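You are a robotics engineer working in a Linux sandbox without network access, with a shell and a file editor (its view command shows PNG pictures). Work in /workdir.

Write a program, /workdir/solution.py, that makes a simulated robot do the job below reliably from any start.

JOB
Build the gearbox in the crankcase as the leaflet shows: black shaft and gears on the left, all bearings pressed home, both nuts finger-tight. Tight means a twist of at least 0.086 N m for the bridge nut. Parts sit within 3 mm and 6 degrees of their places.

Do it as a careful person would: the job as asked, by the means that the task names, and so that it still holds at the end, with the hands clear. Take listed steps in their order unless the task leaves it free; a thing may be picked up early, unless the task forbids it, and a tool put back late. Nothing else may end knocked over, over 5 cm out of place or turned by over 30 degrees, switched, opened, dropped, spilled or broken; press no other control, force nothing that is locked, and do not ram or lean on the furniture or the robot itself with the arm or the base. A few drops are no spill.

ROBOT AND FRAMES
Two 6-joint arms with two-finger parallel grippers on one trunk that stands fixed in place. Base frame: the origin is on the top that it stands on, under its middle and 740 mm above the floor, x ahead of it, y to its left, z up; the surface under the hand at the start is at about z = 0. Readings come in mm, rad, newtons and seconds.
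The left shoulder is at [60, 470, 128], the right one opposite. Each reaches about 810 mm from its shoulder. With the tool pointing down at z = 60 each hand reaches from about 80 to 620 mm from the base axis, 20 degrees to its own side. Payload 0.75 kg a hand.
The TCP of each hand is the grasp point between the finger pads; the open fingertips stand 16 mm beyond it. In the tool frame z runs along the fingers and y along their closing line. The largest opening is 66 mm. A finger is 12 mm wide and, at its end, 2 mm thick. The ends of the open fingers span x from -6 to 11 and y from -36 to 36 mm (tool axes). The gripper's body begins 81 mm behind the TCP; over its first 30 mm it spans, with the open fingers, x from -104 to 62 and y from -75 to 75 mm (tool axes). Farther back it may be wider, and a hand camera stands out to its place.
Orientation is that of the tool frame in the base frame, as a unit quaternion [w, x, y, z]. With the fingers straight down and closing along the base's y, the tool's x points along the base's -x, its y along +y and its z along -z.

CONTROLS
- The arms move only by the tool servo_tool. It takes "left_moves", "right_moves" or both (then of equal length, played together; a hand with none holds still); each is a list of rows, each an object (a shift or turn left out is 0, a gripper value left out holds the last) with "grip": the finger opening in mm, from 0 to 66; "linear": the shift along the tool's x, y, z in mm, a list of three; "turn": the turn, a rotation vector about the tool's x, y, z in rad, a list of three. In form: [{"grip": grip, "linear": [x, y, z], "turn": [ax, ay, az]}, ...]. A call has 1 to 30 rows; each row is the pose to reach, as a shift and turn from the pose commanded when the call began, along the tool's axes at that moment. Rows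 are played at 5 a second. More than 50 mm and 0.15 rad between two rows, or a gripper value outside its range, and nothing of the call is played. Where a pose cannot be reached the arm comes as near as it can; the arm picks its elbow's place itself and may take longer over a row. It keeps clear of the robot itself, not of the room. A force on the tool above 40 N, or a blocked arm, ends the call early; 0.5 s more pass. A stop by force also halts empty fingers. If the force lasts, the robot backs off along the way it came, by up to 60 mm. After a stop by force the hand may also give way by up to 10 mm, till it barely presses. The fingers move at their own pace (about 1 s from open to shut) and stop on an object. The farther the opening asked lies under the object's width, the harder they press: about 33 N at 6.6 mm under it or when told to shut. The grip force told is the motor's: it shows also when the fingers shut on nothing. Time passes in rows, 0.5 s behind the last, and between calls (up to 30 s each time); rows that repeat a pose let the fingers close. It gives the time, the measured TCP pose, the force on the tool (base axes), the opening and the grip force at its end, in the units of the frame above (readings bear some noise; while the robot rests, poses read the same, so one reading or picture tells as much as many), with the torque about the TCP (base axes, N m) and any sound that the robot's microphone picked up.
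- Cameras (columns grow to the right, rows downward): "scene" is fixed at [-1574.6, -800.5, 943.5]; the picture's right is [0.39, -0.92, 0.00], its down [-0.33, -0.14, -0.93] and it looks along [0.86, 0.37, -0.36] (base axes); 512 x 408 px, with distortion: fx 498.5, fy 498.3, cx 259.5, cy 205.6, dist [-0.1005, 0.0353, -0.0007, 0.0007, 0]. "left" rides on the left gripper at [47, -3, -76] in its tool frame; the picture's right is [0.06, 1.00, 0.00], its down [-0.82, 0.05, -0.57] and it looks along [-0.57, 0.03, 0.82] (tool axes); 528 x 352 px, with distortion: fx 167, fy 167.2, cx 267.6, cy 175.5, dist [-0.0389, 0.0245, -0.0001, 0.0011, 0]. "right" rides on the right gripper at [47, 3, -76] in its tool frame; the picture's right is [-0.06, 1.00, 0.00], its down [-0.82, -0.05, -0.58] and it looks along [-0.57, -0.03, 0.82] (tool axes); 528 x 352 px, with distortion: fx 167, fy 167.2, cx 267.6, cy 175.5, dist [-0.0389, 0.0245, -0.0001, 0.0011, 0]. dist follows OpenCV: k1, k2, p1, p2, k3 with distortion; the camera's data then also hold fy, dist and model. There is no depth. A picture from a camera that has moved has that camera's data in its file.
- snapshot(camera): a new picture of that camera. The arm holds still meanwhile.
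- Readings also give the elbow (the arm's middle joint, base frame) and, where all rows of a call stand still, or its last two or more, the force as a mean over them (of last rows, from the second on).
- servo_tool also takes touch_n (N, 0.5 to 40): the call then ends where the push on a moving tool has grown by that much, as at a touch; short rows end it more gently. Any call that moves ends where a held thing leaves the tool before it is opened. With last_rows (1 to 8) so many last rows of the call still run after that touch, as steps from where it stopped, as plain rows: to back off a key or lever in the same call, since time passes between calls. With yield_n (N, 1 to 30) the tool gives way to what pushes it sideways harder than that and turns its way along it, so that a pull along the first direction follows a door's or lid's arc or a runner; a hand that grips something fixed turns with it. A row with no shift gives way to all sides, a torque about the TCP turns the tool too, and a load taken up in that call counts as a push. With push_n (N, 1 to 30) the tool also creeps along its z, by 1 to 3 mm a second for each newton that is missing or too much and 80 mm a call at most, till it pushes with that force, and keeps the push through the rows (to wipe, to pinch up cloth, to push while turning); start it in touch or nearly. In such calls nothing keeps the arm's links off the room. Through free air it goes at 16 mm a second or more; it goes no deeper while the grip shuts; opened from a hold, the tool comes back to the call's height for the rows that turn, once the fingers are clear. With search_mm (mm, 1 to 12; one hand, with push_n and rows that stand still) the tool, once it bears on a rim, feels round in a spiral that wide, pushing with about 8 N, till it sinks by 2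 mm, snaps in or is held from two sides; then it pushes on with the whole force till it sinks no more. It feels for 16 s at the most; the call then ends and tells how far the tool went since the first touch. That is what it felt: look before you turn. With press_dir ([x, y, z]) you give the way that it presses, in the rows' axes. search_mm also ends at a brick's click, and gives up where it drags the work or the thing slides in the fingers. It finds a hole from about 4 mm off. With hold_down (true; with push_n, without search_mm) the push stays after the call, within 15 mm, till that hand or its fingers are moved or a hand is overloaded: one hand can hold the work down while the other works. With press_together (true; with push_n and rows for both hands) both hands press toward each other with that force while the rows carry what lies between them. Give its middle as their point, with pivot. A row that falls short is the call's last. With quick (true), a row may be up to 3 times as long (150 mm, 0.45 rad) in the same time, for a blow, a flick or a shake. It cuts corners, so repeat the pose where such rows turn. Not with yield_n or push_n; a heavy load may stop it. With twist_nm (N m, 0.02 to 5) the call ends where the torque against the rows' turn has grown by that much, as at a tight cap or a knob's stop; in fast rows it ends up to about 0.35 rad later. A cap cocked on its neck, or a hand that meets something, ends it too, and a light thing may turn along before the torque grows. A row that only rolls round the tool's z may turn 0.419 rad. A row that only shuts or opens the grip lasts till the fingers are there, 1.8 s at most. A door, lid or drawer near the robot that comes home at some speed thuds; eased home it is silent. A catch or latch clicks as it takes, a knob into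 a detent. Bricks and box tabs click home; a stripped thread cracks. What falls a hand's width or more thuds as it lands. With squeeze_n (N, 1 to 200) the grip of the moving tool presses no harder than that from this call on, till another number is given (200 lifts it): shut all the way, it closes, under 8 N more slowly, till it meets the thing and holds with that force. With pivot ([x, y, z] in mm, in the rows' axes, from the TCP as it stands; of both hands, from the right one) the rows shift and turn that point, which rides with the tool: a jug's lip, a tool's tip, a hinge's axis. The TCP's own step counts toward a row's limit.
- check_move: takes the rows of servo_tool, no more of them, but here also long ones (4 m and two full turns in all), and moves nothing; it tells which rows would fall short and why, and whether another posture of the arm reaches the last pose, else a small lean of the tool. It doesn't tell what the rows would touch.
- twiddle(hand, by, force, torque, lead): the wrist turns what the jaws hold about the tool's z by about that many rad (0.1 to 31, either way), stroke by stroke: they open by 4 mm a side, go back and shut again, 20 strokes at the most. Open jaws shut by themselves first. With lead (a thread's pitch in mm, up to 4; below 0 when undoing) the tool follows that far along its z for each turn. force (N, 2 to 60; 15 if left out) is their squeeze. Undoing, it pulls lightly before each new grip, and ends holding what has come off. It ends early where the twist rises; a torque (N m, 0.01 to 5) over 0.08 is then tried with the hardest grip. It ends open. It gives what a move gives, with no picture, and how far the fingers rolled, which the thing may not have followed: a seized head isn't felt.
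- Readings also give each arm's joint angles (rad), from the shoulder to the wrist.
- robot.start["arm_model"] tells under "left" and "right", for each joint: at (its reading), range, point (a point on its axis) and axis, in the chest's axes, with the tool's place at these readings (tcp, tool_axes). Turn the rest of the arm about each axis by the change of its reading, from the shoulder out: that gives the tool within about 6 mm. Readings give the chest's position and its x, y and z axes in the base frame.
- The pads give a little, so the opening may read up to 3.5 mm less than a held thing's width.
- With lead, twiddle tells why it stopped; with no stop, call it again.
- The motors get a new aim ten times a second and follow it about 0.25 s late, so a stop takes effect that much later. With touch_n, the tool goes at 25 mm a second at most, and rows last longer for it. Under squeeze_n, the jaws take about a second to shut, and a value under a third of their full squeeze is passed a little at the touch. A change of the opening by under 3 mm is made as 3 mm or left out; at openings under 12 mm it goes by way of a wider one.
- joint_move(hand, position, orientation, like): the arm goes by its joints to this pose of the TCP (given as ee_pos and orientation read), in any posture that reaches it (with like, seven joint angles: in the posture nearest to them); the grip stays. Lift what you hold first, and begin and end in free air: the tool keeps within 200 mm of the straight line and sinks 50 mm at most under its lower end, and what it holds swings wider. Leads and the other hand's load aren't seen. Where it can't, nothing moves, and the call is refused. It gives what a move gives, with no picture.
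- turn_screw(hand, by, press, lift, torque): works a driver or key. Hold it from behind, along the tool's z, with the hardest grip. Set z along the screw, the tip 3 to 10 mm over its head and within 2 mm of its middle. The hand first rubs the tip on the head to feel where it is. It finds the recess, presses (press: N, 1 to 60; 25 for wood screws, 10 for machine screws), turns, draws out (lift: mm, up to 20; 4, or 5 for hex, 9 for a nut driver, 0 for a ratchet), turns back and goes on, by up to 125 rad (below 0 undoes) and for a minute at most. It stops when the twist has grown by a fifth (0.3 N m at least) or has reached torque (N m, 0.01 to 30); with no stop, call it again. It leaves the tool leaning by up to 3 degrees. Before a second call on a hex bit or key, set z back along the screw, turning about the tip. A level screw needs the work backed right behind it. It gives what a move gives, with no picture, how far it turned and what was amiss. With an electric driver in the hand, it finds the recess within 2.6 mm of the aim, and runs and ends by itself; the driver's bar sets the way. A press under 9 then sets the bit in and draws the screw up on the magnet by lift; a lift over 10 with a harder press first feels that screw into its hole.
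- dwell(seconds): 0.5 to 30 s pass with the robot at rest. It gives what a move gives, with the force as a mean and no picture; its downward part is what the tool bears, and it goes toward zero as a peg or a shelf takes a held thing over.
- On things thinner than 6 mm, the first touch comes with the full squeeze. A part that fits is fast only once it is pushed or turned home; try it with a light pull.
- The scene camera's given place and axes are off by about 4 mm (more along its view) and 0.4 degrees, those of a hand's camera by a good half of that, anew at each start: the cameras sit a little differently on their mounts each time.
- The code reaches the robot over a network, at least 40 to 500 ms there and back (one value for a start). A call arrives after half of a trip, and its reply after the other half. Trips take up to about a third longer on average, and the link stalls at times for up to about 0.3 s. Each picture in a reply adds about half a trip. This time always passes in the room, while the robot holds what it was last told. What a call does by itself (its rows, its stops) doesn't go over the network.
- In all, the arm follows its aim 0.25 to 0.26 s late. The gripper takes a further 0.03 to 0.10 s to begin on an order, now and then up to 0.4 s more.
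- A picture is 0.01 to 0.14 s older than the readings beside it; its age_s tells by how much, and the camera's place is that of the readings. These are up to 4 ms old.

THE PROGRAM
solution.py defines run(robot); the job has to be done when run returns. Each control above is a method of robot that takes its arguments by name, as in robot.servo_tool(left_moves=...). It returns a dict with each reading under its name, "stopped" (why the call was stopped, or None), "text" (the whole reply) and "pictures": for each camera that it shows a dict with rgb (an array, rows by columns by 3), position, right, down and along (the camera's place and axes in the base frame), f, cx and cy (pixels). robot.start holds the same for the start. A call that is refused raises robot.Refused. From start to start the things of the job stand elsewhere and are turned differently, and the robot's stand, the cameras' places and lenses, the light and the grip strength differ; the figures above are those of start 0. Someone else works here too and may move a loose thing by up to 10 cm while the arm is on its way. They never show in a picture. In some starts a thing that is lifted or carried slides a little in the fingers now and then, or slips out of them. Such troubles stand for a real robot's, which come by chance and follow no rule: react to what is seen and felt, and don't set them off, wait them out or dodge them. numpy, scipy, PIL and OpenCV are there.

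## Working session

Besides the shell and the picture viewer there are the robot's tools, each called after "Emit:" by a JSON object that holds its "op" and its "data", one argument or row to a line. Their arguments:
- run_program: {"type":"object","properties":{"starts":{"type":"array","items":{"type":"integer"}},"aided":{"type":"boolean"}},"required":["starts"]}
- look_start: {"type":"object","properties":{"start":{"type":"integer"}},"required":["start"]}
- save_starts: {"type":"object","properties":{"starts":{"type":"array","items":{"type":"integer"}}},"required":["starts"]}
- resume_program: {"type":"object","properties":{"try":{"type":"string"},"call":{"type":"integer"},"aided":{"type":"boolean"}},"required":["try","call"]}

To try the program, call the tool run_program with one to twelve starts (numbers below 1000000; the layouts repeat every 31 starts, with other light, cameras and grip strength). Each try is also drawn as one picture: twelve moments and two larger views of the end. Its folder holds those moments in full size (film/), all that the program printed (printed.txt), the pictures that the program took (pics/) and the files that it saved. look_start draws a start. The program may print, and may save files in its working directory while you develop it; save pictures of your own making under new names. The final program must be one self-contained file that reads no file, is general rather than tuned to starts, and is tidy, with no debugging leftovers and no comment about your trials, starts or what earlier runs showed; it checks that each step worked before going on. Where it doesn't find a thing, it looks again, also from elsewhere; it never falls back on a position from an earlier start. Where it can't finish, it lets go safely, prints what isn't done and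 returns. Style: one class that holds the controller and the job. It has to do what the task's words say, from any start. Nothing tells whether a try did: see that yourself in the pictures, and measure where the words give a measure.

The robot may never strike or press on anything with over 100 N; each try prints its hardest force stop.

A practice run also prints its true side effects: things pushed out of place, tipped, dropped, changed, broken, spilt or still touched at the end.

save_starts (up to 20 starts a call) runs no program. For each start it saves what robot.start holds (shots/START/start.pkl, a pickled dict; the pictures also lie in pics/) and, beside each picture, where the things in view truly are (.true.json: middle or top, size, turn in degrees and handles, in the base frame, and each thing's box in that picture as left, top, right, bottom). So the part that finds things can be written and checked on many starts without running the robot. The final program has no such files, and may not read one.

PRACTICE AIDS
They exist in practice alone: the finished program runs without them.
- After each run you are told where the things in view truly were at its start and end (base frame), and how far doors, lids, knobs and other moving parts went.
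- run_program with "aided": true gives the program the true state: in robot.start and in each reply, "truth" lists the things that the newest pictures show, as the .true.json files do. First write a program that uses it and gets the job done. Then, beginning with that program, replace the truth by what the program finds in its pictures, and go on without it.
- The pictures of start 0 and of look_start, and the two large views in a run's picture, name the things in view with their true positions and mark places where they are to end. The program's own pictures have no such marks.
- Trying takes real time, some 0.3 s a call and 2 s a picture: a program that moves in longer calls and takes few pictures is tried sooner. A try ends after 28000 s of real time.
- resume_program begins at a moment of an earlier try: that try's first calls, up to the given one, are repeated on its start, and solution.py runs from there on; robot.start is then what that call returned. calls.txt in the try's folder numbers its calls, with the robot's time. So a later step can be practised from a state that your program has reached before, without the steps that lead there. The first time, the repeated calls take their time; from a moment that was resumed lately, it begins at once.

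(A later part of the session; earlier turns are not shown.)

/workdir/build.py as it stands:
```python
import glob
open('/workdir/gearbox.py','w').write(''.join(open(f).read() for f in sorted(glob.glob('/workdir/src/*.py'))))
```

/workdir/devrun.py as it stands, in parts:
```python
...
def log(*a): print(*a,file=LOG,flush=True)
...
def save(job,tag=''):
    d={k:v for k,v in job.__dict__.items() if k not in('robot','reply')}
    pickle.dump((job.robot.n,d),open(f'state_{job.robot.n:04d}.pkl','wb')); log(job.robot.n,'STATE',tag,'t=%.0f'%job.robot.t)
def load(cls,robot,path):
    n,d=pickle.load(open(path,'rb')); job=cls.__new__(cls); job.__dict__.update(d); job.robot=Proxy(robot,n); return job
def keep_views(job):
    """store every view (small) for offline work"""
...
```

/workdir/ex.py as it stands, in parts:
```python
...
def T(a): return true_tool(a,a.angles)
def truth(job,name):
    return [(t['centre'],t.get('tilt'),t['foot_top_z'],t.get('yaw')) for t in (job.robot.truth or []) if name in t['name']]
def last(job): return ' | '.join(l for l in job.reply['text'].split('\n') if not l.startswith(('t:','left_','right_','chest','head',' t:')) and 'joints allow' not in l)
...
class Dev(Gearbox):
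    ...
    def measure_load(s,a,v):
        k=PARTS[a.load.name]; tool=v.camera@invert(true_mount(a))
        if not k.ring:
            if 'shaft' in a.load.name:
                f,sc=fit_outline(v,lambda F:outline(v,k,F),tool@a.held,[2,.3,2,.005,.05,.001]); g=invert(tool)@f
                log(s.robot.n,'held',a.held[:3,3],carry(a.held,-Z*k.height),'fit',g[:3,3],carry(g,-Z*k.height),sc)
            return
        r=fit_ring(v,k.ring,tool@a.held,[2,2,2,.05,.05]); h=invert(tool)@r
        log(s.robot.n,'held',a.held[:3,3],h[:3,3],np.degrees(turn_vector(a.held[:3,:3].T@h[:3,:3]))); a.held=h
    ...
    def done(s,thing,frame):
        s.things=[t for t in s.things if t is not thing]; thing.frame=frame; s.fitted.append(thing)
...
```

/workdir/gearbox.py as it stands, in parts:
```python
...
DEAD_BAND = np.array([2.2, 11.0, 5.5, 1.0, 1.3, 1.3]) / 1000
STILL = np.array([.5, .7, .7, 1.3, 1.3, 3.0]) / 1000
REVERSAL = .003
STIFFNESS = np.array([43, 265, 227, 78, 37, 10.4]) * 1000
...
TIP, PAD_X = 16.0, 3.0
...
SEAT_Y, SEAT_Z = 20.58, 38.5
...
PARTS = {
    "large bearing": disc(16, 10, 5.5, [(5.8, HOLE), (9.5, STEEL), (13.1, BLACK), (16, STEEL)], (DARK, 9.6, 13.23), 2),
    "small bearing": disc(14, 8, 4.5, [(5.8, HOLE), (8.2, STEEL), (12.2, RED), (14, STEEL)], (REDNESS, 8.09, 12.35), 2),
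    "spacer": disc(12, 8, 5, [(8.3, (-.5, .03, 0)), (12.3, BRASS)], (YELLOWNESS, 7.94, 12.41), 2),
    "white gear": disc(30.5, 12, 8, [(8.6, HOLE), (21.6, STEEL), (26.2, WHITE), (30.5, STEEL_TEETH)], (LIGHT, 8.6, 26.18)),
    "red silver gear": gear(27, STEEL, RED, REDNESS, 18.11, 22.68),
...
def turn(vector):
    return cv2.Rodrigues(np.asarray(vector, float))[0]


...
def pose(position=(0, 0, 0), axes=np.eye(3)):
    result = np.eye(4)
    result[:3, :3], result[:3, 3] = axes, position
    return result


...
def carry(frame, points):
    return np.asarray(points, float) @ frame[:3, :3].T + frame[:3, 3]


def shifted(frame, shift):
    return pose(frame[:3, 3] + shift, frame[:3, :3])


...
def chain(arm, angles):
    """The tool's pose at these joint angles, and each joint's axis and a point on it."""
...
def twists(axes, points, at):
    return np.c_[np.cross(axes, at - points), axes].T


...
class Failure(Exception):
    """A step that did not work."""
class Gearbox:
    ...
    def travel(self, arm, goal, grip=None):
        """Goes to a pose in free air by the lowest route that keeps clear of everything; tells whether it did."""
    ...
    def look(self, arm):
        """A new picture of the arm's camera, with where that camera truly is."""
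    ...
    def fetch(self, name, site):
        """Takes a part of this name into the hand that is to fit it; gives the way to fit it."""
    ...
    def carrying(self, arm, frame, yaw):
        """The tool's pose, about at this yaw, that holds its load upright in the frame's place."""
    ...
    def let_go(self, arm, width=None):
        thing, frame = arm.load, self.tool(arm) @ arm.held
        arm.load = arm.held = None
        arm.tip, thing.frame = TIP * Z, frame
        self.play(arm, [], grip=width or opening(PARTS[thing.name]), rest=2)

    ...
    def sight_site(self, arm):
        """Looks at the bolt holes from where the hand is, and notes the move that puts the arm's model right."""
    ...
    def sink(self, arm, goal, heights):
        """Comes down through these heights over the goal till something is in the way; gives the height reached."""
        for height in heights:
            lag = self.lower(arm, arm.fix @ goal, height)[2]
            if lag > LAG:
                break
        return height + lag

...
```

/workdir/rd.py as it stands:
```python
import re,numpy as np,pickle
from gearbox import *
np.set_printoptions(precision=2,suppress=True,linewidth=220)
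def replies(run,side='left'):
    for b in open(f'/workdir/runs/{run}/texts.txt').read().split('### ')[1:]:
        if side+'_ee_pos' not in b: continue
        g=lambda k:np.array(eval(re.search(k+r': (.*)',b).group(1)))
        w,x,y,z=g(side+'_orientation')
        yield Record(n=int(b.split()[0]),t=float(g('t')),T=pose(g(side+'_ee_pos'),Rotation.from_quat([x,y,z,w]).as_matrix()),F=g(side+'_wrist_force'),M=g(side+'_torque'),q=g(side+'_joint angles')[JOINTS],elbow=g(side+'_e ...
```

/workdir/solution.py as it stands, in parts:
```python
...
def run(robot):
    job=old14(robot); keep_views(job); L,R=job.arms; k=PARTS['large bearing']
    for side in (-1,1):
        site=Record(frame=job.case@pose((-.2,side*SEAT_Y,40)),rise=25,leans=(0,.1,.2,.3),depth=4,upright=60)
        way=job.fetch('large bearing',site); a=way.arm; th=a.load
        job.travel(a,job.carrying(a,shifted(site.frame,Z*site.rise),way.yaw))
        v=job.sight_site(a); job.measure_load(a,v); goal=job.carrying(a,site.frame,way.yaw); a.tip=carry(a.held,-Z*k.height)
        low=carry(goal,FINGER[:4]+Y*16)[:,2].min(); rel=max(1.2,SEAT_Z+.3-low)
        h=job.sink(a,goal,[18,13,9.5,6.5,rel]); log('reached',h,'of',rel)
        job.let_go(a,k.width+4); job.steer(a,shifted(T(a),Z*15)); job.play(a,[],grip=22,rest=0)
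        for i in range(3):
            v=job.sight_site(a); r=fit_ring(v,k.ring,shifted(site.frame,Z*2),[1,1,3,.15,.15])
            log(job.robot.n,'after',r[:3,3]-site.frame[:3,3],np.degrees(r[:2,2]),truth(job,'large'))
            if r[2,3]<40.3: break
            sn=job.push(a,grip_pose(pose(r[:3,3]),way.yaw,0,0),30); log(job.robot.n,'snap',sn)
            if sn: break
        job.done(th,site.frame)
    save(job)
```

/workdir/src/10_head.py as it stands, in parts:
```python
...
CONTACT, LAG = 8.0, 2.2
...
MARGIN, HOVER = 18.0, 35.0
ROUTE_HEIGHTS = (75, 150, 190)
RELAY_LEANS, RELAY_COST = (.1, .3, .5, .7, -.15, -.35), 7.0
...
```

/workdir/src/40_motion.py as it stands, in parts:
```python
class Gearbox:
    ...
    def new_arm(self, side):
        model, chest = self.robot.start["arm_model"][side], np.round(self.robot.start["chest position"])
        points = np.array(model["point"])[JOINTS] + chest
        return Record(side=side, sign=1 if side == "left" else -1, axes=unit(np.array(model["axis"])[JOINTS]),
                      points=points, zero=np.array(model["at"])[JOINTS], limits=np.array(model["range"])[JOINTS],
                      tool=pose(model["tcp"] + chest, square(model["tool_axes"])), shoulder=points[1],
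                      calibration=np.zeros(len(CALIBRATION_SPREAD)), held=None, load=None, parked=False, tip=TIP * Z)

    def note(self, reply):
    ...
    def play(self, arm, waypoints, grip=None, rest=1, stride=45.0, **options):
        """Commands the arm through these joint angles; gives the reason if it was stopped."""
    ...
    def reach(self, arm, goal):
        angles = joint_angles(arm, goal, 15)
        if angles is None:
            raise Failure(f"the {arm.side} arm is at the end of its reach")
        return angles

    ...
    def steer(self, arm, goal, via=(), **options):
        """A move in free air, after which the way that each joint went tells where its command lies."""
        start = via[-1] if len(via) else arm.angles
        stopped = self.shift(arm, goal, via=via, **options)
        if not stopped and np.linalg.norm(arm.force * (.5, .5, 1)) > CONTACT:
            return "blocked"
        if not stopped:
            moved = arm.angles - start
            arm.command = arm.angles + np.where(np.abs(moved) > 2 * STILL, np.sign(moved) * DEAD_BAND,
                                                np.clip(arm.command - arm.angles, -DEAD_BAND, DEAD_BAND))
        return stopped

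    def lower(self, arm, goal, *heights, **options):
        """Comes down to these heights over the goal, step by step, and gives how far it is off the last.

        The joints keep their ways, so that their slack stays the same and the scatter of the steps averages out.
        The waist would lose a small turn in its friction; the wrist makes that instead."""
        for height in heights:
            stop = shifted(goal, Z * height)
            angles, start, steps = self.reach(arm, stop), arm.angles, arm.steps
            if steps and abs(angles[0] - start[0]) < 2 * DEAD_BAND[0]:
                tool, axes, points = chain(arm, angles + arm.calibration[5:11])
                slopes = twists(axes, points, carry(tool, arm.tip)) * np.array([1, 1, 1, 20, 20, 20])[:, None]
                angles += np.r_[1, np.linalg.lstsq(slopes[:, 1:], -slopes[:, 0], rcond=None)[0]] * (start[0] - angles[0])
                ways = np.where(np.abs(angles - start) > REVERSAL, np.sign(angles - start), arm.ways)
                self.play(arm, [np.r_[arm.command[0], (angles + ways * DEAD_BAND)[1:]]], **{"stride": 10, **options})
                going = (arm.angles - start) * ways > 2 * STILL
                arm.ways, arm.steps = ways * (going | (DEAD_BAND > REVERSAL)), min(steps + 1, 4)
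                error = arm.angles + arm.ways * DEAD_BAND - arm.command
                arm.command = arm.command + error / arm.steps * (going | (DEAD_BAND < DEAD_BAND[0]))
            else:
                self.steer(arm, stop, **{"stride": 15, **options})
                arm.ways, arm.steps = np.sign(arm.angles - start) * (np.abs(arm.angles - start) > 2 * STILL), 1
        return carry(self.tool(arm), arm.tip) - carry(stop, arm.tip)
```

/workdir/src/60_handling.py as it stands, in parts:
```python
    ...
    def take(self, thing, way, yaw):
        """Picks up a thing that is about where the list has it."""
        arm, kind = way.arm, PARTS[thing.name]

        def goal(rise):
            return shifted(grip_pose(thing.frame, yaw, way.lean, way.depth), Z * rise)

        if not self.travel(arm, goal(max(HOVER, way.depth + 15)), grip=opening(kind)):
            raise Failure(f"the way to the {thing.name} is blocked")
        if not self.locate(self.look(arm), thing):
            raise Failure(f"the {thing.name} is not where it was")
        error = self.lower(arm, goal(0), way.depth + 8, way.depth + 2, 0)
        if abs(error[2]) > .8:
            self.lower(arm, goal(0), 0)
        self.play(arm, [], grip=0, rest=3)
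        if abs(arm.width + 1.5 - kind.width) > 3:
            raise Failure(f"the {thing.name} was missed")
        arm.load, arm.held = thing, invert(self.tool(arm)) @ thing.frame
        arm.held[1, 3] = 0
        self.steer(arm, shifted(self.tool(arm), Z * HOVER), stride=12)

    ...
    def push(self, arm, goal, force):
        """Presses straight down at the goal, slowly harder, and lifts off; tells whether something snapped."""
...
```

```bash
cd /workdir; cat > an14.py <<'E'
from rd import *
n,d=pickle.load(open('runs/030_start14/state_0152.pkl','rb')); R=d['arms'][1]
for run,lo,hi in (('030_start14',84,101),('027_start14',121,133),('028_start14',102,110)):
  prev=None
  for r in replies(run,'right'):
    tool,axes,points=chain(R,r.q); J=twists(axes,points,tool[:3,3]); tau=J.T@np.r_[r.F,r.M*1000]
    if prev is not None and lo<=r.n<=hi: print(r.n,'moved',np.rint((r.q-prev)*1000),'slack mrad',np.round(-tau/STIFFNESS*1000,1))
    prev=r.q
  print()
E
python3 an14.py
```

```text
87 moved [ -7.   0.  44.   5. -70.  -9.] slack mrad [-1.   5.4  6.9  0.7 20.3  3.8]
88 moved [ -2.  14.  24.  16. -27.   0.] slack mrad [-9.9  6.2  5.6 -0.8 10.1  4.6]
89 moved [  3.   0.   2. -11.  -6.   5.] slack mrad [ 3.4  2.4  6.6 -0.6 27.5 -3.3]
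90 moved [ 0.  0.  5.  0. -1. -3.] slack mrad [-11.9  -5.  -10.5  -1.5 -42.7   2.4]
91 moved [ 2.  0.  0.  0. -7.  3.] slack mrad [ 2.5  2.3  5.1 -0.2 19.6 -2.6]
92 moved [  0. -10. -66.  -1.  92.   0.] slack mrad [-3.1 -9.7 -4.6 -0.7  8.1 -2.8]
93 moved [-162. -732.  763. -135.  229. 1929.] slack mrad [-7.1  0.1  8.9 -1.  37.7 -2.3]
94 moved [   2.   93.  201.  -15. -297.   56.] slack mrad [ 7.5  3.5  3.8  2.  -1.5 -2. ]
96 moved [ -7.  19.  12.   7. -17.   3.] slack mrad [-2.2  2.6  2.   0.4 -4.   1.3]
97 moved [ -2.  11.   3.   0. -13.   2.] slack mrad [-1.   1.9  2.3  0.3 -0.3 -0.6]
98 moved [ 0.  5.  4.  0. -8.  3.] slack mrad [-2.5  2.6  2.2  0.  -4.4 -1. ]
99 moved [  0.   5.   7.   0. -14.   0.] slack mrad [ 1.   5.1  4.3  1.  -3.8 -2.2]
100 moved [0. 0. 0. 0. 0. 0.] slack mrad [-3.9  6.6  6.1  0.2 -1.8  1.3]
101 moved [0. 0. 0. 0. 3. 0.] slack mrad [-4.2 -2.1 -4.1 -1.7 -6.3 -1. ]

121 moved [-150.  209. -436.   51.  188. -377.] slack mrad [ -2.3  -2.4  -8.2   1.6 -33.7   7.1]
122 moved [  7.   7.  21.   2. -35.  -2.] slack mrad [ 3.5  5.2  5.   0.7  4.6 -0.3]
123 moved [ 1. 13.  7.  0. -9.  0.] slack mrad [-19.2   4.3   4.1  -4.3   2.7   2. ]
124 moved [  0.   0.  21.  -7. -22.   0.] slack mrad [ 4.6  3.1  3.4 -0.6  4.4 -1.8]
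125 moved [  0.   5.  12.   0. -14.   0.] slack mrad [ 5.9  4.8  5.5  0.2  8.5 -2.1]
126 moved [  0.   0.  21.   0. -26.   0.] slack mrad [8.5 4.9 4.6 2.  3.6 2.4]
127 moved [  -3.   54. -190.  123.   31. -293.] slack mrad [ -5.8  -3.2 -10.6   2.6 -42.2   2.7]
128 moved [ -2.  -2.  33.   6. -37. -10.] slack mrad [-13.7   1.3  10.5  -4.4  47.3   0.8]
129 moved [ -2.   0.  21.   3. -24.  -2.] slack mrad [10.3  4.1 10.2 -0.3 37.   3.6]
130 moved [  0.  -2.  17.   2. -21.  -2.] slack mrad [ 3.7  2.1  7.9 -0.2 31.1  0.5]
131 moved [  0.   0.  16.   2. -17.  -5.] slack mrad [-7.4  1.5  5.6 -2.  20.1  1. ]
132 moved [  0.   0.   5.   1. -13.  -4.] slack mrad [5.8 4.8 4.7 0.5 6.3 2.6]
133 moved [ 400. -527.  674. -179.  119.  555.] slack mrad [ 5.5  1.9  2.6  1.3 -1.7  0.6]

102 moved [  0.  10.   8.   7. -12.  -4.] slack mrad [-8.9  4.8  4.1 -1.   0.8  2.2]
103 moved [-405.   27. -150.    0.  -19.   16.] slack mrad [  4.   -2.9 -10.8   1.6 -44.    0.7]
104 moved [ 14.  -2.  42.   0. -49.   2.] slack mrad [-4.   2.4  9.  -2.  35.1 -0.3]
105 moved [ -7.  19.   9.  -7. -16.  -2.] slack mrad [-3.8  4.1  4.5 -1.8  7.2 -3.6]
106 moved [  0.  -3.  19.  -2. -24.  -2.] slack mrad [ 0.4  0.1  9.   0.7 43.5  5.2]
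107 moved [  0.  -4.  14.   0. -11.   0.] slack mrad [ 3.5  1.  11.6  0.5 50.8 -2. ]
108 moved [  0.   0.  18.  11. -24.  -3.] slack mrad [-10.5  -0.5   8.7  -1.8  41.2   3.3]
109 moved [ 155. -527.  623.  -21.  190.  246.] slack mrad [-3.4  0.5 10.  -2.5 42.   1.5]
110 moved [  0.  31.  22.   0. -29.   0.] slack mrad [-2.5  3.7  4.4 -1.9 -0.5 -1.2]
```

```bash
cd /workdir; python3 - <<'E'
s=open('src/40_motion.py').read()
a=s.index('    def lower(')
s=s[:a]+'''    def lower(self, arm, goal, *heights, **options):
        """Comes down to these heights over the goal, step by step, and gives how far it is off the last.

        The joints keep their ways, so that their slack stays the same and the scatter of the steps averages out.
        Waist and shoulder would lose a small turn in their friction; the other joints make up for them."""
        for height in heights:
            stop, start, steps = shifted(goal, Z * height), arm.angles, min(arm.steps + 1, 4)
            angles, shoulder = self.reach(arm, stop), self.reach(arm, goal)[1] - start[1]
            still = np.zeros(6, bool)
            still[0] = abs(angles[0] - start[0]) < 2 * DEAD_BAND[0]
            still[1] = shoulder > -3 * DEAD_BAND[1] and (angles[1] < start[1] if arm.ways[1] > 0 else shoulder < DEAD_BAND[1])
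            tool, axes, points = chain(arm, angles + arm.calibration[5:11])
            slopes = twists(axes, points, carry(tool, arm.tip)) * np.array([1, 1, 1, 20, 20, 20])[:, None]
            angles[~still] += np.linalg.lstsq(slopes[:, ~still], slopes @ ((angles - start) * still), rcond=None)[0]
            ways = np.where(np.abs(angles - start) > REVERSAL, np.sign(angles - start), arm.ways)
            ways[1] = np.sign(shoulder)
            arm.ways = np.where(still, arm.ways, ways)
            self.play(arm, [np.where(still, arm.command, angles + ways * DEAD_BAND)], **{"stride": 10, **options})
            going = ((arm.angles - start) * ways > 2 * STILL) & ~still
            error = arm.angles + ways * going * DEAD_BAND - arm.command
            arm.command = arm.command + error * (going | (DEAD_BAND < DEAD_BAND[0])) / np.r_[1, [steps] * 5]
            arm.steps = steps
        return carry(self.tool(arm), arm.tip) - carry(stop, arm.tip)
'''
s=s.replace('''            moved = arm.angles - start
            arm.command = arm.angles + np.where(np.abs(moved) > 2 * STILL, np.sign(moved) * DEAD_BAND,
                                                np.clip(arm.command - arm.angles, -DEAD_BAND, DEAD_BAND))''','''            arm.ways = np.sign(arm.angles - start) * (np.abs(arm.angles - start) > 2 * STILL)
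            arm.command = arm.angles + np.where(arm.ways, arm.ways * DEAD_BAND,
                                                np.clip(arm.command - arm.angles, -DEAD_BAND, DEAD_BAND))''')
s=s.replace('held=None, load=None, parked=False, tip=TIP * Z)','held=None, load=None, parked=False,\n                      tip=TIP * Z, ways=np.zeros(6), steps=0, fix=pose())')
open('src/40_motion.py','w').write(s)
E
python3 build.py; cp solution.py exp_bearing.py; cp runs/028_start14/solution.py solution.py; sed -i 's/job=old14(robot);/job=old14(robot); job.verbose=False;/' solution.py
```

```text
(no output)
```

Emit:
{"op": "resume_program", "data": {
  "try": "008_start14",
  "call": 84,
  "aided": false
}}

```text
start 14: the program ran to its end; ended at 436 s after 145 calls; force stops 0; side effects: none; picture: runs/031_start14/film.png
truly, at the start (base frame, mm): main shaft middle [458.0, 136.0, 42.0], turned -152.0 degrees; output shaft middle [406.0, 35.0, 56.0], turned -90.0 degrees; white ringed silver gear middle [91.0, -311.0, 6.0], turned -103.0 degrees; red ringed black gear middle [244.0, 16.0, 6.0], turned -74.0 degrees; red ringed silver gear middle [297.0, -295.0, 6.0], turned 49.0 degrees; yellow ringed black gear middle [156.0, 198.0, 6.0], turned 27.0 degrees; yellow ringed silver gear middle [89.0, -182.0, 6.0], turned -163.0 degrees; blue ringed black gear middle [163.0, -2.0, 6.0], turned -61.0 degrees; blue ringed silver gear middle [190.0, -354.0, 6.0], turned 34.0 degrees; brass spacer middle [445.0, -29.0, 4.0], turned -43.0 degrees; bearing bridge middle [157.0, -640.0, 5.0], turned 161.0 degrees; front sprocket middle [407.0, -417.0, 6.0], turned -122.0 degrees; large bearing middle [333.0, -19.0, 5.0], turned -83.0 degrees; large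 bearing middle [283.0, 83.0, 5.0], turned 22.0 degrees; small bearing middle [313.0, 141.0, 4.0], turned -81.0 degrees; bridge nut middle [385.0, -333.0, 5.0], turned 109.0 degrees
truly, at the end (base frame, mm): main shaft middle [458.0, 136.0, 42.0], turned -152.0 degrees; output shaft middle [406.0, 35.0, 56.0], turned -90.0 degrees; white ringed silver gear middle [91.0, -311.0, 6.0], turned -103.0 degrees; red ringed black gear middle [244.0, 16.0, 6.0], turned -74.0 degrees; red ringed silver gear middle [297.0, -295.0, 6.0], turned 49.0 degrees; yellow ringed silver gear middle [89.0, -182.0, 6.0], turned -163.0 degrees; blue ringed silver gear middle [190.0, -354.0, 6.0], turned 34.0 degrees; brass spacer middle [445.0, -29.0, 4.0], turned -43.0 degrees; bearing bridge middle [157.0, -640.0, 5.0], turned 161.0 degrees; front sprocket middle [407.0, -417.0, 6.0], turned -122.0 degrees; large bearing middle [333.0, -19.0, 5.0], turned -83.0 degrees; large bearing middle [283.0, 83.0, 5.0], turned 22.0 degrees; small bearing middle [313.0, 141.0, 4.0], turned -81.0 degrees; bridge nut middle [385.0, -333.0, 5.0], turned 109.0 degrees; small bearing middle [436.0, 196.0, 4.0], turned 170.0 degrees; bridge nut middle [326.0, -561.0, 5.0], turned 166.0 degrees
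```

```bash
cd /workdir; cat runs/031_start14/log.txt | cut -c1-200; tail -3 runs/031_start14/printed.txt
```

```text
r 330 rad [ 0.  -0.4 -0.6 -0.2  0.4] tan [ 1.7  0.1  0.1  0.3 -1.3] z [-0.2  0.4 -0.3 -0.8 -0.5] tilt [-0.3 -0.3 -0.3] 4
r 420 rad [ 1.2 -0.  -0.2  0.  -0.8] tan [-1.9 -0.4 -0.2  0.2  0.1] z [ 1.7 -0.1  0.5  0.3  0.1] tilt [ 0.4  0.1 -0. ] 4
r 500 rad [ 0.4 -0.2  0.1  0.5  0.6] tan [-0.2 -0.3  0.7  0.6  0.7] z [-1.9  0.2  0.4  1.3  1.9] tilt [ 0.4 -0.   0. ] 4
r 540 rad [ 1.1 -0.  -0.2 -0.2  0.4] tan [ 2.6  0.1  0.4  0.7 -0.8] z [ 1.3 -0.6  1.1 -0.3  0.5] tilt [-0.3  0.1  0.2] 4
r 330 rad [-0.4  0.5  0.7  0.7  0.8] tan [ 1.4  1.2 -0.6 -0.5 -0.6] z [-1.7 -0.2  0.4  0.6  0.7] tilt [-0.4 -0.1 -0.1] 4
r 420 rad [ 0.7 -0.3 -0.2  1.   0.3] tan [-1.7 -0.4 -0.4  0.5  0.8] z [ 1.2  0.2 -0.5  0.2 -0.2] tilt [0.3 0.2 0.2] 4
r 500 rad [ 0.3  0.6  0.3 -0.1 -0.1] tan [ 1.   0.5 -0.7  0.5  1.1] z [ 0.6  0.5  0.3 -0.1  0.1] tilt [-0.2  0.2  0.2] 4
r 540 rad [ 0.6  0.3  0.6  0.1 -0. ] tan [-0.8  0.2  0.6  0.5  0.5] z [ 2.4  1.1  0.6  0.4 -0.9] tilt [0.2 0.1 0.4] 4
r 330 rad [-0.9  1.   0.2  0.8  0.4] tan [-0.9 -0.2  0.   0.1  0. ] z [-0.   0.4 -0.1 -0.2  0.3] tilt [0.2 0.2 0. ] 4
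r 420 rad [-0.1  0.3  0.1  0.8  0.8] tan [ 0.8 -0.8  0.6  0.7  0.8] z [-0.4  1.2  0.3  0.8  4.1] tilt [-0.  -0.2  0.1] 4
r 500 rad [ 0.6 -0.8  0.3  0.2 -0.2] tan [-2.  -0.4  0.1  0.2  0.3] z [ 1.5 -0.8  0.  -0.1  0.9] tilt [ 0.2 -0.1 -0.2] 4
r 540 rad [-0.   0.6  0.8 -0.   0. ] tan [-1.5 -0.7  1.3  0.6  0.2] z [0.3 1.2 1.7 0.3 0.1] tilt [-0.2  0.1  0.1] 4
l 330 rad [-0.4  0.8 -0.5 -0.3 -0.5] tan [ 1.   0.  -1.4 -0.4  0.2] z [-1.   0.7  0.7  0.3 -1.2] tilt [0.1 0.2 0.1] 4
l 420 rad [-0.4  0.4  0.5  0.2  0.8] tan [-0.5 -0.6 -0.4 -0.2  0.1] z [ 0.2 -0.3  0.8  0.   2.3] tilt [-0.3 -0.4 -0.2] 4
l 500 rad [ 0.2  0.6  0.1  0.4 -0.3] tan [ 1.8 -0.1 -0.9  2.3  0.6] z [-0.6  0.8 -0.6  0.3  2.4] tilt [-0.4 -0.   0.1] 4
l 540 rad [ 0.7 -0.9 -0.1 -0.1 -0.2] tan [ 1.9  0.4 -0.2 -1.  -1.1] z [ 0.5 -0.1 -1.2 -0.2  0.9] tilt [-0.3 -0.1 -0.1] 4
l 330 rad [ 0.2 -0.1 -0.3 -0.3  0. ] tan [ 0.2 -0.1  0.   0.2  0.3] z [-1.2  0.7 -0.1  0.1  0.4] tilt [0.  0.1 0.2] 4
l 420 rad [ 0.7 -1.   0.1  0.2  0.5] tan [ 0.6  0.1  0.  -0.5 -0.4] z [0.8 0.1 0.8 0.4 0.8] tilt [-0.1 -0.2 -0.1] 4
l 500 rad [ 0.6 -0.1  0.9  0.5  0.3] tan [-2.3 -0.1 -0.1  0.1 -0. ] z [ 1.4 -1.3 -0.2  0.3  0.2] tilt [ 0.3 -0.1  0.1] 4
l 540 rad [-0.7  0.  -0.2  0.1 -0.3] tan [ 2.   0.4 -0.4 -0.4 -0.1] z [-1.4  1.6 -0.6  1.7  0.8] tilt [-0.1 -0.1 -0.2] 4
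l 330 rad [ 0.2 -0.1  0.5  0.1 -0.2] tan [0.3 0.1 0.6 0.5 0.7] z [-2.2  1.4  0.   0.3  0.8] tilt [-0.1  0.  -0.1] 4
l 420 rad [-0.5  0.3 -0.2  0.7  0.2] tan [ 0.3  0.3  0.2 -0.1 -0.2] z [-0.4  0.2 -0.   0.2  0.2] tilt [ 0.1 -0.   0.1] 4
l 500 rad [-0.1 -0.2 -0.1  0.  -0.1] tan [-1.3 -1.   0.9  0.8  0.2] z [-0.1  0.4  0.2  1.2  0.9] tilt [ 0.5 -0.2  0.2] 4
l 540 rad [-0.3  0.6  0.4  0.3 -0.2] tan [ 1.4 -0.2  0.6  1.4  2.9] z [0.9 0.3 0.1 0.5 1. ] tilt [ 0.2 -0.2  0. ] 4
[[ 6.7  5.1  4.   4.5  4.6]
 [13.7  4.8  6.1  7.1  8.2]
 [12.   7.7  6.3  6.1 13. ]]
```

```bash
cd /workdir; python3 - <<'E'
s=open('src/40_motion.py').read()
s=s.replace("still[0] = abs(angles[0] - start[0]) < 2 * DEAD_BAND[0]","still[0] = abs(angles[0] - start[0]) < (1.5 if steps == 1 else 4) * DEAD_BAND[0]")
s=s.replace("ways[1] = np.sign(shoulder)\n","ways[1] = 1 if shoulder > -3 * DEAD_BAND[1] else -1\n")
s=s.replace("            self.play(arm, [np.where(still, arm.command, angles + ways * DEAD_BAND)], **","            held = np.r_[(arm.command[0] + start[0]) / 2, arm.command[1:]]\n            self.play(arm, [np.where(still, held, angles + ways * DEAD_BAND)], **")
open('src/40_motion.py','w').write(s)
E
python3 build.py; cat >> ex.py <<'E'
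def state(robot,path):
    job=load(Dev,robot,'/workdir/runs/'+path); keep_views(job)
    for a in job.arms:
        for k,v in dict(ways=np.zeros(6),steps=0,fix=pose()).items():
            if not hasattr(a,k): setattr(a,k,v)
    return job
E
cat > solution.py <<'E'
import sys; sys.path.insert(0,'/workdir')
from ex import *
def run(robot):
    job=state(robot,'030_start14/state_0152.pkl'); L,R=job.arms
    k=PARTS['output shaft']
    site=Record(frame=job.case@pose((-.2,-SEAT_Y,128.5)),rise=30,leans=(0,.1,.2,.3,.45,.6),depth=k.depth,upright=8)
    job.things=[t for t in job.things if t.name!='board']
    way=job.fetch('output shaft',site); a=way.arm; th=a.load
    job.measure_load(a,job.look(a))
    save(job)
    for off in [(0,0),(1.5,0),(-1.5,0),(0,1.5),(0,-1.5),(2.5,0),(-2.5,0),(0,2.5),(0,-2.5),(0,0)]:
        job.travel(a,job.carrying(a,shifted(site.frame,Z*site.rise),way.yaw))
        v=job.sight_site(a); job.measure_load(a,v); goal=job.carrying(a,shifted(site.frame,turn(Z*way.yaw)@(*off,0)),way.yaw); a.tip=carry(a.held,-Z*k.height)
        job.verbose=False; job.sink(a,goal,[20,15]); job.verbose=True
        h=job.sink(a,goal,[11,8,5.5,3,.5]); log('OFF',off,'reached %.1f'%h,truth(job,'output'))
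        if off!=(0,0) or job.robot.n<200: job.steer(a,shifted(T(a),Z*25),stride=8)
    job.let_go(a); job.steer(a,shifted(T(a),Z*60)); job.sight_site(a); log(truth(job,'output')); job.done(th,site.frame)
    save(job)
E
```

```text
(no output)
```

Emit:
{"op": "resume_program", "data": {
  "try": "030_start14",
  "call": 152,
  "aided": true
}}

```text
start 14: the program ran to its end; ended at 488 s after 101 calls; force stops 0; side effects: none; picture: runs/032_start14/film.png
truly, at the start (base frame, mm): main shaft middle [458.0, 136.0, 42.0], turned -152.0 degrees; output shaft middle [406.0, 35.0, 56.0], turned -90.0 degrees; white ringed silver gear middle [91.0, -311.0, 6.0], turned -103.0 degrees; red ringed black gear middle [244.0, 16.0, 6.0], turned -74.0 degrees; red ringed silver gear middle [297.0, -295.0, 6.0], turned 49.0 degrees; yellow ringed black gear middle [156.0, 198.0, 6.0], turned 27.0 degrees; yellow ringed silver gear middle [89.0, -182.0, 6.0], turned -163.0 degrees; blue ringed black gear middle [163.0, -2.0, 6.0], turned -61.0 degrees; blue ringed silver gear middle [190.0, -354.0, 6.0], turned 34.0 degrees; brass spacer middle [445.0, -29.0, 4.0], turned -43.0 degrees; bearing bridge middle [157.0, -640.0, 5.0], turned 161.0 degrees; front sprocket middle [407.0, -417.0, 6.0], turned -122.0 degrees; large bearing middle [333.0, -19.0, 5.0], turned -83.0 degrees; large bearing middle [283.0, 83.0, 5.0], turned 22.0 degrees; small bearing middle [313.0, 141.0, 4.0], turned -81.0 degrees; bridge nut middle [385.0, -333.0, 5.0], turned 109.0 degrees
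truly, at the end (base frame, mm): main shaft middle [458.0, 136.0, 42.0], turned -152.0 degrees; output shaft middle [284.0, -180.0, 84.0], turned 168.0 degrees; white ringed silver gear middle [91.0, -311.0, 6.0], turned -103.0 degrees; red ringed black gear middle [244.0, 16.0, 6.0], turned -74.0 degrees; red ringed silver gear middle [297.0, -295.0, 6.0], turned 49.0 degrees; yellow ringed silver gear middle [89.0, -182.0, 6.0], turned -163.0 degrees; blue ringed silver gear middle [190.0, -354.0, 6.0], turned 34.0 degrees; brass spacer middle [445.0, -29.0, 4.0], turned -43.0 degrees; bearing bridge middle [157.0, -640.0, 5.0], turned 161.0 degrees; front sprocket middle [407.0, -417.0, 6.0], turned -122.0 degrees; large bearing middle [276.0, -129.0, 35.0], turned -37.0 degrees; large bearing middle [276.0, -171.0, 35.0], turned -99.0 degrees; small bearing middle [313.0, 141.0, 4.0], turned -81.0 degrees; bridge nut middle [385.0, -333.0, 5.0], turned 109.0 degrees; small bearing middle [436.0, 196.0, 4.0], turned 170.0 degrees; shaft board middle [404.0, 70.0, 8.0], turned -92.0 degrees
```

```bash
cd /workdir; cat runs/032_start14/log.txt | cut -c1-160; tail -3 runs/032_start14/printed.txt
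```

```text
152 TAKE right output shaft [406.4  36.4 104. ] yaw 1.05 lean 0.45
155   lower 50.0 [1.6 0.6 2.4] [-0.2  1.5  3.1] 
156   lower 44.0 [ 0.3 -1.  -1.4] [2.9 2.2 2.2] 
157   lower 0.0 [-0.4  0.9  1.3] [0.9 1.8 2.4] 
158   lower 0.0 [-0.5  0.9  0.8] [1.6 1.  2.6] 
161 held [-15.3   0.  -22. ] [26.7 -0.3 65.5] fit [-15.4   0.1 -21.9] [26.  -1.1 65.8] 0.8641975308641975
161 STATE  t=352
163 held [-15.3   0.  -22. ] [26.7 -0.3 65.5] fit [-15.1   0.1 -21.7] [26.6 -0.8 65.9] 0.7283950617283951
166   lower 11.0 [-0.3  0.7  0.8] [0.  1.1 0.2] 
167   lower 8.0 [-0.   0.6 -0.5] [0.5 0.  1.2] 
168   lower 5.5 [0.5 0.2 1.3] [0.8 1.6 2.4] 
169   lower 3.0 [0.6 0.3 0.7] [-0.5  1.   1.4] 
170   lower 0.5 [0.6 0.3 0.1] [0.4 1.9 0.8] 
OFF (0, 0) reached 0.6 [([276.0, -171.0, 81.0], 0, [32.0, 129.0], 165.0)]
173 held [-15.3   0.  -22. ] [26.7 -0.3 65.5] fit [-15.2  -0.2 -21.7] [27.  -0.5 65.7] 0.7777777777777778
176   lower 11.0 [-0.5  0.3  0.3] [0.6 0.7 1.7] 
177   lower 8.0 [-0.8  0.2  0.6] [0.  0.7 0.9] 
178   lower 5.5 [-0.   0.8  0.2] [-0.6  1.4  2.1] 
179   lower 3.0 [0.1 1.1 0.7] [-0.6  2.   2. ] 
180   lower 0.5 [0.1 1.2 0.8] [0.4 1.3 2. ] 
OFF (1.5, 0) reached 1.3 [([276.0, -171.0, 82.0], 1, [33.0, 130.0], 166.0)]
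183 held [-15.3   0.  -22. ] [26.7 -0.3 65.5] fit [-15.2  -0.1 -21.7] [26.9 -0.4 65.7] 0.7901234567901234
186   lower 11.0 [-0.3 -0.4  0.3] [1.  0.5 0.5] 
187   lower 8.0 [-0.2  0.1  0.6] [0.4 3.6 4.4] 
188   lower 5.5 [0.1 0.1 3. ] [0.5 1.9 9.5] 
OFF (-1.5, 0) reached 8.5 [([274.0, -169.0, 89.0], 1, [40.0, 137.0], 166.0)]
191 held [-15.3   0.  -22. ] [26.7 -0.3 65.5] fit [-15.    0.  -21.4] [26.9 -0.5 66. ] 0.7901234567901234
194   lower 11.0 [-0.8 -0.   0.1] [-0.1  0.7  1.7] 
195   lower 8.0 [ 0.6 -1.3 -0.4] [-0.1  0.6  1.2] 
196   lower 5.5 [ 0.6 -0.9  1.6] [-1.4  1.8  8.2] 
197   lower 3.0 [ 0.6 -0.5 -0.1] [-1.   0.9  2.6] 
198   lower 0.5 [ 0.5 -0.8 -0.4] [ 0.  -0.1  1.7] 
OFF (0, 1.5) reached 0.1 [([277.0, -170.0, 80.0], 1, [32.0, 129.0], 166.0)]
201 held [-15.3   0.  -22. ] [26.7 -0.3 65.5] fit [-14.9   0.3 -21.6] [26.6 -1.2 66.1] 0.7901234567901234
204   lower 11.0 [ 0.1 -0.4 -0.2] [-0.7  0.5  2.2] 
205   lower 8.0 [1.3 0.2 0.2] [-0.7  0.2  0.9] 
206   lower 5.5 [2.  1.  1.6] [1.3 1.6 4.5] 
207   lower 3.0 [2.5 0.8 1.1] [2.  1.9 2.3] 
208   lower 0.5 [2.  0.7 0.5] [2.7 2.7 1.6] 
OFF (0, -1.5) reached 1.0 [([276.0, -171.0, 81.0], 1, [33.0, 130.0], 166.0)]
211 held [-15.3   0.  -22. ] [26.7 -0.3 65.5] fit [-14.5  -0.2 -19.9] [27.5 -0.2 67.6] 0.8170731707317073
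214   lower 11.0 [-0.3  0.  -0.5] [-0.3  1.   1. ] 
215   lower 8.0 [-0.4 -0.4  0.5] [0.  1.3 1.4] 
216   lower 5.5 [-0.7  1.1  0.7] [0.1 0.8 1.6] 
217   lower 3.0 [-0.9  1.3  1.2] [0.3 1.2 2.3] 
218   lower 0.5 [-0.8  1.2  1.4] [-0.1  1.1  1.7] 
OFF (2.5, 0) reached 1.9 [([276.0, -172.0, 82.0], 1, [33.0, 131.0], 166.0)]
221 held [-15.3   0.  -22. ] [26.7 -0.3 65.5] fit [-15.1  -0.4 -21.2] [27.4 -0.  66. ] 0.7160493827160493
224   lower 11.0 [-0.4 -0.3  0.3] [-0.1  1.   2. ] 
225   lower 8.0 [-0.3  0.6  0.5] [0.5 0.5 1.7] 
226   lower 5.5 [0.4 0.7 2.7] [ 0.1  2.7 10.2] 
OFF (-2.5, 0) reached 8.2 [([274.0, -168.0, 89.0], 1, [40.0, 137.0], 166.0)]
229 held [-15.3   0.  -22. ] [26.7 -0.3 65.5] fit [-14.9   0.1 -21.4] [27.  -0.7 66.1] 0.725
232   lower 11.0 [-0.5  0.8  0.6] [0.6 0.8 0.8] 
233   lower 8.0 [-0.4  0.8  0.9] [1.  1.7 1. ] 
234   lower 5.5 [-0.2  0.9  2.9] [-2.4 -3.2  6.7] 
OFF (0, 2.5) reached 8.4 [([277.0, -168.0, 89.0], 1, [40.0, 137.0], 167.0)]
237 held [-15.3   0.  -22. ] [26.7 -0.3 65.5] fit [-15.   -0.1 -21.4] [27.2 -0.5 65.9] 0.7654320987654321
240   lower 11.0 [-0.5  0.1 -0.3] [0.5 1.7 1.4] 
241   lower 8.0 [-0.5  0.5  0.6] [-0.9  1.2  5.1] 
242   lower 5.5 [-0.2  0.6  3. ] [-3.5 -2.   9.3] 
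OFF (0, -2.5) reached 8.5 [([273.0, -172.0, 89.0], 2, [40.0, 138.0], 167.0)]
245 held [-15.3   0.  -22. ] [26.7 -0.3 65.5] fit [-14.3   0.2 -20.3] [27.6 -0.6 67.3] 0.691358024691358
248   lower 11.0 [0.2 0.5 0.4] [0.1 0.5 1.7] 
249   lower 8.0 [0.  0.7 0.4] [1.2 2.1 4.9] 
250   lower 5.5 [1.2 0.2 2.9] [-0.7  2.9 10. ] 
OFF (0, 0) reached 8.4 [([276.0, -170.0, 88.0], 2, [39.0, 137.0], 167.0)]
[([284.0, -180.0, 84.0], 16, [33.0, 135.0], 168.0)]
253 STATE  t=487
```

```bash
cd /workdir
python3 - <<'E'
s=open('src/60_handling.py').read()
s=s.replace("error = self.lower(arm, goal(0), way.depth + 8, way.depth + 2, 0)","error = self.lower(arm, goal(0), way.depth + 8, *np.linspace(way.depth + 2, 0, 2 + int(way.depth / 15)))")
open('src/60_handling.py','w').write(s)
s=open('src/10_head.py').read()
s=s.replace("ROUTE_HEIGHTS =","PROBES = np.array([(0, 0), (1.5, 0), (-1.5, 0), (0, 1.5), (0, -1.5), (2.2, 2), (-2.2, -2), (2.2, -2), (-2.2, 2)])\nROUTE_HEIGHTS =")
open('src/10_head.py','w').write(s)
s=open('ex.py').read()
s=s.replace("g[:3,3],carry(g,-Z*k.height),sc)","g[:3,3],carry(g,-Z*k.height),'%.2f'%sc)\n                if sc>.5: a.held=g")
open('ex.py','w').write(s)
E
cat > src/65_fitting.py <<'E'

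    # Fitting the parts.

    def enter(self, way, site, entry, depth):
        """Brings the load over its place and that deep into it; entry is the height at which they meet.

        Where it stands on the rim instead, it tries again a little to the side. Gives the tool's goal."""
        arm, kind = way.arm, PARTS[way.arm.load.name]
        for probe in PROBES:
            self.travel(arm, self.carrying(arm, shifted(site.frame, Z * site.rise), way.yaw))
            self.measure_load(arm, self.sight_site(arm))
            goal = shifted(self.carrying(arm, site.frame, way.yaw), turn(Z * way.yaw)[:, :2] @ probe)
            arm.tip = carry(arm.held, -Z * kind.height)
            heights = np.r_[np.arange(entry + 12, site.rise - 10, 15)[::-1], entry + 7, entry + 2.5, entry - .5, entry - 3]
            if self.sink(arm, goal, [*heights[heights > entry - depth], entry - depth]) < entry - depth + LAG:
                return goal
            self.steer(arm, shifted(self.tool(arm), Z * 15), stride=8)
        raise Failure(f"the {arm.load.name} does not go in")

    def withdraw(self, arm, rise):
        self.steer(arm, shifted(self.tool(arm), Z * rise), stride=15)
E
python3 build.py; cat > solution.py <<'E'
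import sys; sys.path.insert(0,'/workdir')
from ex import *
def run(robot):
    job=state(robot,'030_start14/state_0152.pkl'); L,R=job.arms
    for name,side,top in (('output shaft',-1,129),('main shaft',1,115)):
        k=PARTS[name]
        site=Record(frame=job.case@pose((-.2,side*SEAT_Y,top)),rise=30,leans=(0,.1,.2,.3,.45,.6,.75),depth=k.depth,upright=8)
        way=job.fetch(name,site); a=way.arm; th=a.load
        goal=job.enter(way,site,8.5,8); log(truth(job,name))
        job.let_go(a); job.withdraw(a,k.depth+15); job.sight_site(a); log(truth(job,name)); job.done(th,site.frame)
        save(job)
E
```

```text
(no output)
```

Emit:
{"op": "resume_program", "data": {
  "try": "030_start14",
  "call": 152,
  "aided": true
}}

```text
start 14: the program crashed; ended at 458 s after 73 calls; force stops 0; side effects: gb main is still touched; picture: runs/033_start14/film.png
truly, at the start (base frame, mm): main shaft middle [458.0, 136.0, 42.0], turned -152.0 degrees; output shaft middle [406.0, 35.0, 56.0], turned -90.0 degrees; white ringed silver gear middle [91.0, -311.0, 6.0], turned -103.0 degrees; red ringed black gear middle [244.0, 16.0, 6.0], turned -74.0 degrees; red ringed silver gear middle [297.0, -295.0, 6.0], turned 49.0 degrees; yellow ringed black gear middle [156.0, 198.0, 6.0], turned 27.0 degrees; yellow ringed silver gear middle [89.0, -182.0, 6.0], turned -163.0 degrees; blue ringed black gear middle [163.0, -2.0, 6.0], turned -61.0 degrees; blue ringed silver gear middle [190.0, -354.0, 6.0], turned 34.0 degrees; brass spacer middle [445.0, -29.0, 4.0], turned -43.0 degrees; bearing bridge middle [157.0, -640.0, 5.0], turned 161.0 degrees; front sprocket middle [407.0, -417.0, 6.0], turned -122.0 degrees; large bearing middle [333.0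, -19.0, 5.0], turned -83.0 degrees; large bearing middle [283.0, 83.0, 5.0], turned 22.0 degrees; small bearing middle [313.0, 141.0, 4.0], turned -81.0 degrees; bridge nut middle [385.0, -333.0, 5.0], turned 109.0 degrees
truly, at the end (base frame, mm): main shaft middle [276.0, -125.0, 101.0], turned 165.0 degrees; output shaft middle [276.0, -171.0, 80.0], turned 166.0 degrees; white ringed silver gear middle [91.0, -311.0, 6.0], turned -103.0 degrees; red ringed black gear middle [244.0, 16.0, 6.0], turned -74.0 degrees; red ringed silver gear middle [297.0, -295.0, 6.0], turned 49.0 degrees; yellow ringed silver gear middle [89.0, -182.0, 6.0], turned -163.0 degrees; blue ringed silver gear middle [190.0, -354.0, 6.0], turned 34.0 degrees; brass spacer middle [445.0, -29.0, 4.0], turned -43.0 degrees; brass spacer middle [572.0, 212.0, 4.0], turned 42.0 degrees; bearing bridge middle [157.0, -640.0, 5.0], turned 161.0 degrees; front sprocket middle [407.0, -417.0, 6.0], turned -122.0 degrees; large bearing middle [276.0, -129.0, 35.0], turned -37.0 degrees; large bearing middle [276.0, -171.0, 35.0], turned -99.0 degrees; bridge nut middle [385.0, -333.0, 5.0], turned 109.0 degrees; small bearing middle [436.0, 196.0, 4.0], turned 170.0 degrees; bridge nut middle [326.0, -561.0, 5.0], turned 166.0 degrees
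Traceback (most recent call last):
  File "solution.py", line 9, in run
    goal=job.enter(way,site,8.5,8); log(truth(job,name))
  File "/workdir/gearbox.py", line 1133, in enter
    raise Failure(f"the {arm.load.name} does not go in")
gearbox.Failure: the main shaft does not go in
```

```bash
cd /workdir; cat runs/033_start14/log.txt | cut -c1-160; tail -3 runs/033_start14/printed.txt
```

```text
152 TAKE right output shaft [406.4  36.4 104. ] yaw 1.05 lean 0.45
155   lower 50.0 [1.  0.5 1.3] [0.  1.8 3. ] 
156   lower 44.0 [-0.3 -1.3 -1.8] [2.5 1.6 1.9] 
157   lower 29.3 [-0.  -0.3 -1. ] [1.6 2.7 2.2] 
158   lower 14.7 [-0.1  0.3  2.4] [-0.4  1.5  2.2] 
159   lower 0.0 [-0.3  0.8  1.4] [1.1 1.  2.8] 
160   lower 0.0 [-0.6  0.6  0.3] [1.6 1.3 2.6] 
164 held [-15.2   0.  -21.8] [27.1 -0.2 65.5] fit [-14.9  -0.1 -20.8] [27.3 -0.8 66.5] 0.69
165   lower 15.5 [-0.8  1.3  0.2] [1.1 1.1 1.4] 
166   lower 11.0 [ 0.6 -0.3  0.4] [1.1 1.4 1.3] 
167   lower 8.0 [ 1.2 -0.1  1.2] [-0.5  0.6  1.7] 
168   lower 5.5 [ 1.  -0.1  0.2] [-0.9  0.8  1.3] 
169   lower 0.5 [ 0.9 -0.3 -0. ] [0.  1.1 0.9] 
[([276.0, -170.0, 82.0], 0, [33.0, 130.0], 166.0)]
[([276.0, -171.0, 80.0], 0, [31.0, 128.0], 166.0)]
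172 STATE  t=370
172 TAKE left main shaft [457.7 137.7  83.5] yaw -0.79 lean 0.60
176   lower 36.0 [1.9 1.1 0.5] [ 1.2 -1.2  2.3] 
177   lower 30.0 [-0.3 -0.1 -0.2] [-0.5  0.8  1. ] 
178   lower 15.0 [ 0.6  0.6 -0.5] [ 0.8 -0.8  1.6] 
179   lower 0.0 [ 1.4 -0.4 -0.3] [0.2 0.5 1.8] 
183 held [-12.7   0.   -8.9] [34.4  0.3 59.4] fit [-13.3   0.9  -8.2] [34.4  0.3 59.7] 0.49
184   lower 15.5 [ 3.4 -0.1  0.2] [-1.3  1.9  0.6] 
185   lower 11.0 [ 0.5 -0.3 -0.3] [ 1.5 -1.5  0.2] 
186   lower 8.0 [0.9 0.4 1.4] [ 1.  -0.9  1. ] 
187   lower 5.5 [ 0.7 -0.3  2.3] [-0.8  3.7  2. ] 
190 held [-12.7   0.   -8.9] [34.4  0.3 59.4] fit [-13.9   0.9  -8.9] [33.5  0.5 59.2] 0.58
191   lower 15.5 [-0.   0.1  4.9] [ 0.4 -1.   0.4] 
194 held [-13.9   0.9  -8.9] [33.5  0.5 59.2] fit [-14.    0.9  -8.8] [33.4  0.5 59.4] 0.57
195   lower 15.5 [ 0.4 -1.5  5.3] [-0.8  3.1  0.4] 
198 held [-14.    0.9  -8.8] [33.4  0.5 59.4] fit [-13.9   0.8  -8.5] [33.2  0.5 59.8] 0.59
199   lower 15.5 [-2.  -1.5  2.6] [0.3 0.1 1.2] 
202 held [-13.9   0.8  -8.5] [33.2  0.5 59.8] fit [-13.9   0.9  -8.2] [33.2  0.4 60.1] 0.59
203   lower 15.5 [2.4 0.2 1.1] [ 1.5 -4.   0.2] 
204   lower 11.0 [-1.  -1.2  6.2] [ 1.3 -0.4 -0.7] 
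207 held [-13.9   0.9  -8.2] [33.2  0.4 60.1] fit [-14.    0.9  -8.1] [33.1  0.4 60.2] 0.66
208   lower 15.5 [-1.9 -0.   7.5] [-0.7  0.   1.1] 
211 held [-14.    0.9  -8.1] [33.1  0.4 60.2] fit [-14.3   0.8  -8.5] [32.4  0.6 60.1] 0.66
212   lower 15.5 [ 0.1  0.5 -0.8] [  5.1 -10.7  -0.8] 
213   lower 11.0 [-1.3 -0.8  3.2] [ 4.9 -9.3 -0.4] 
216 held [-14.3   0.8  -8.5] [32.4  0.6 60.1] fit [-13.9   0.9  -7.7] [33.   0.5 60.7] 0.65
217   lower 15.5 [ 1.8  0.3 -0. ] [-1.4  3.2 -1.1] 
218   lower 11.0 [ 0.4  1.3 -2. ] [-3.7  6.1 -1.3] 
219   lower 8.0 [ 1.2 -0.8  2. ] [ 0.  -0.5  0.3] 
220   lower 5.5 [-0.2 -1.9  3.7] [ 0.8 -0.4  1.9] 
223 held [-13.9   0.9  -7.7] [33.   0.5 60.7] fit [-13.9   0.9  -7.6] [33.   0.6 60.9] 0.60
224   lower 15.5 [-1.   0.7  3.7] [-0.3 -0.4  1.2] 
  File "/workdir/gearbox.py", line 1133, in enter
    raise Failure(f"the {arm.load.name} does not go in")
gearbox.Failure: the main shaft does not go in
```

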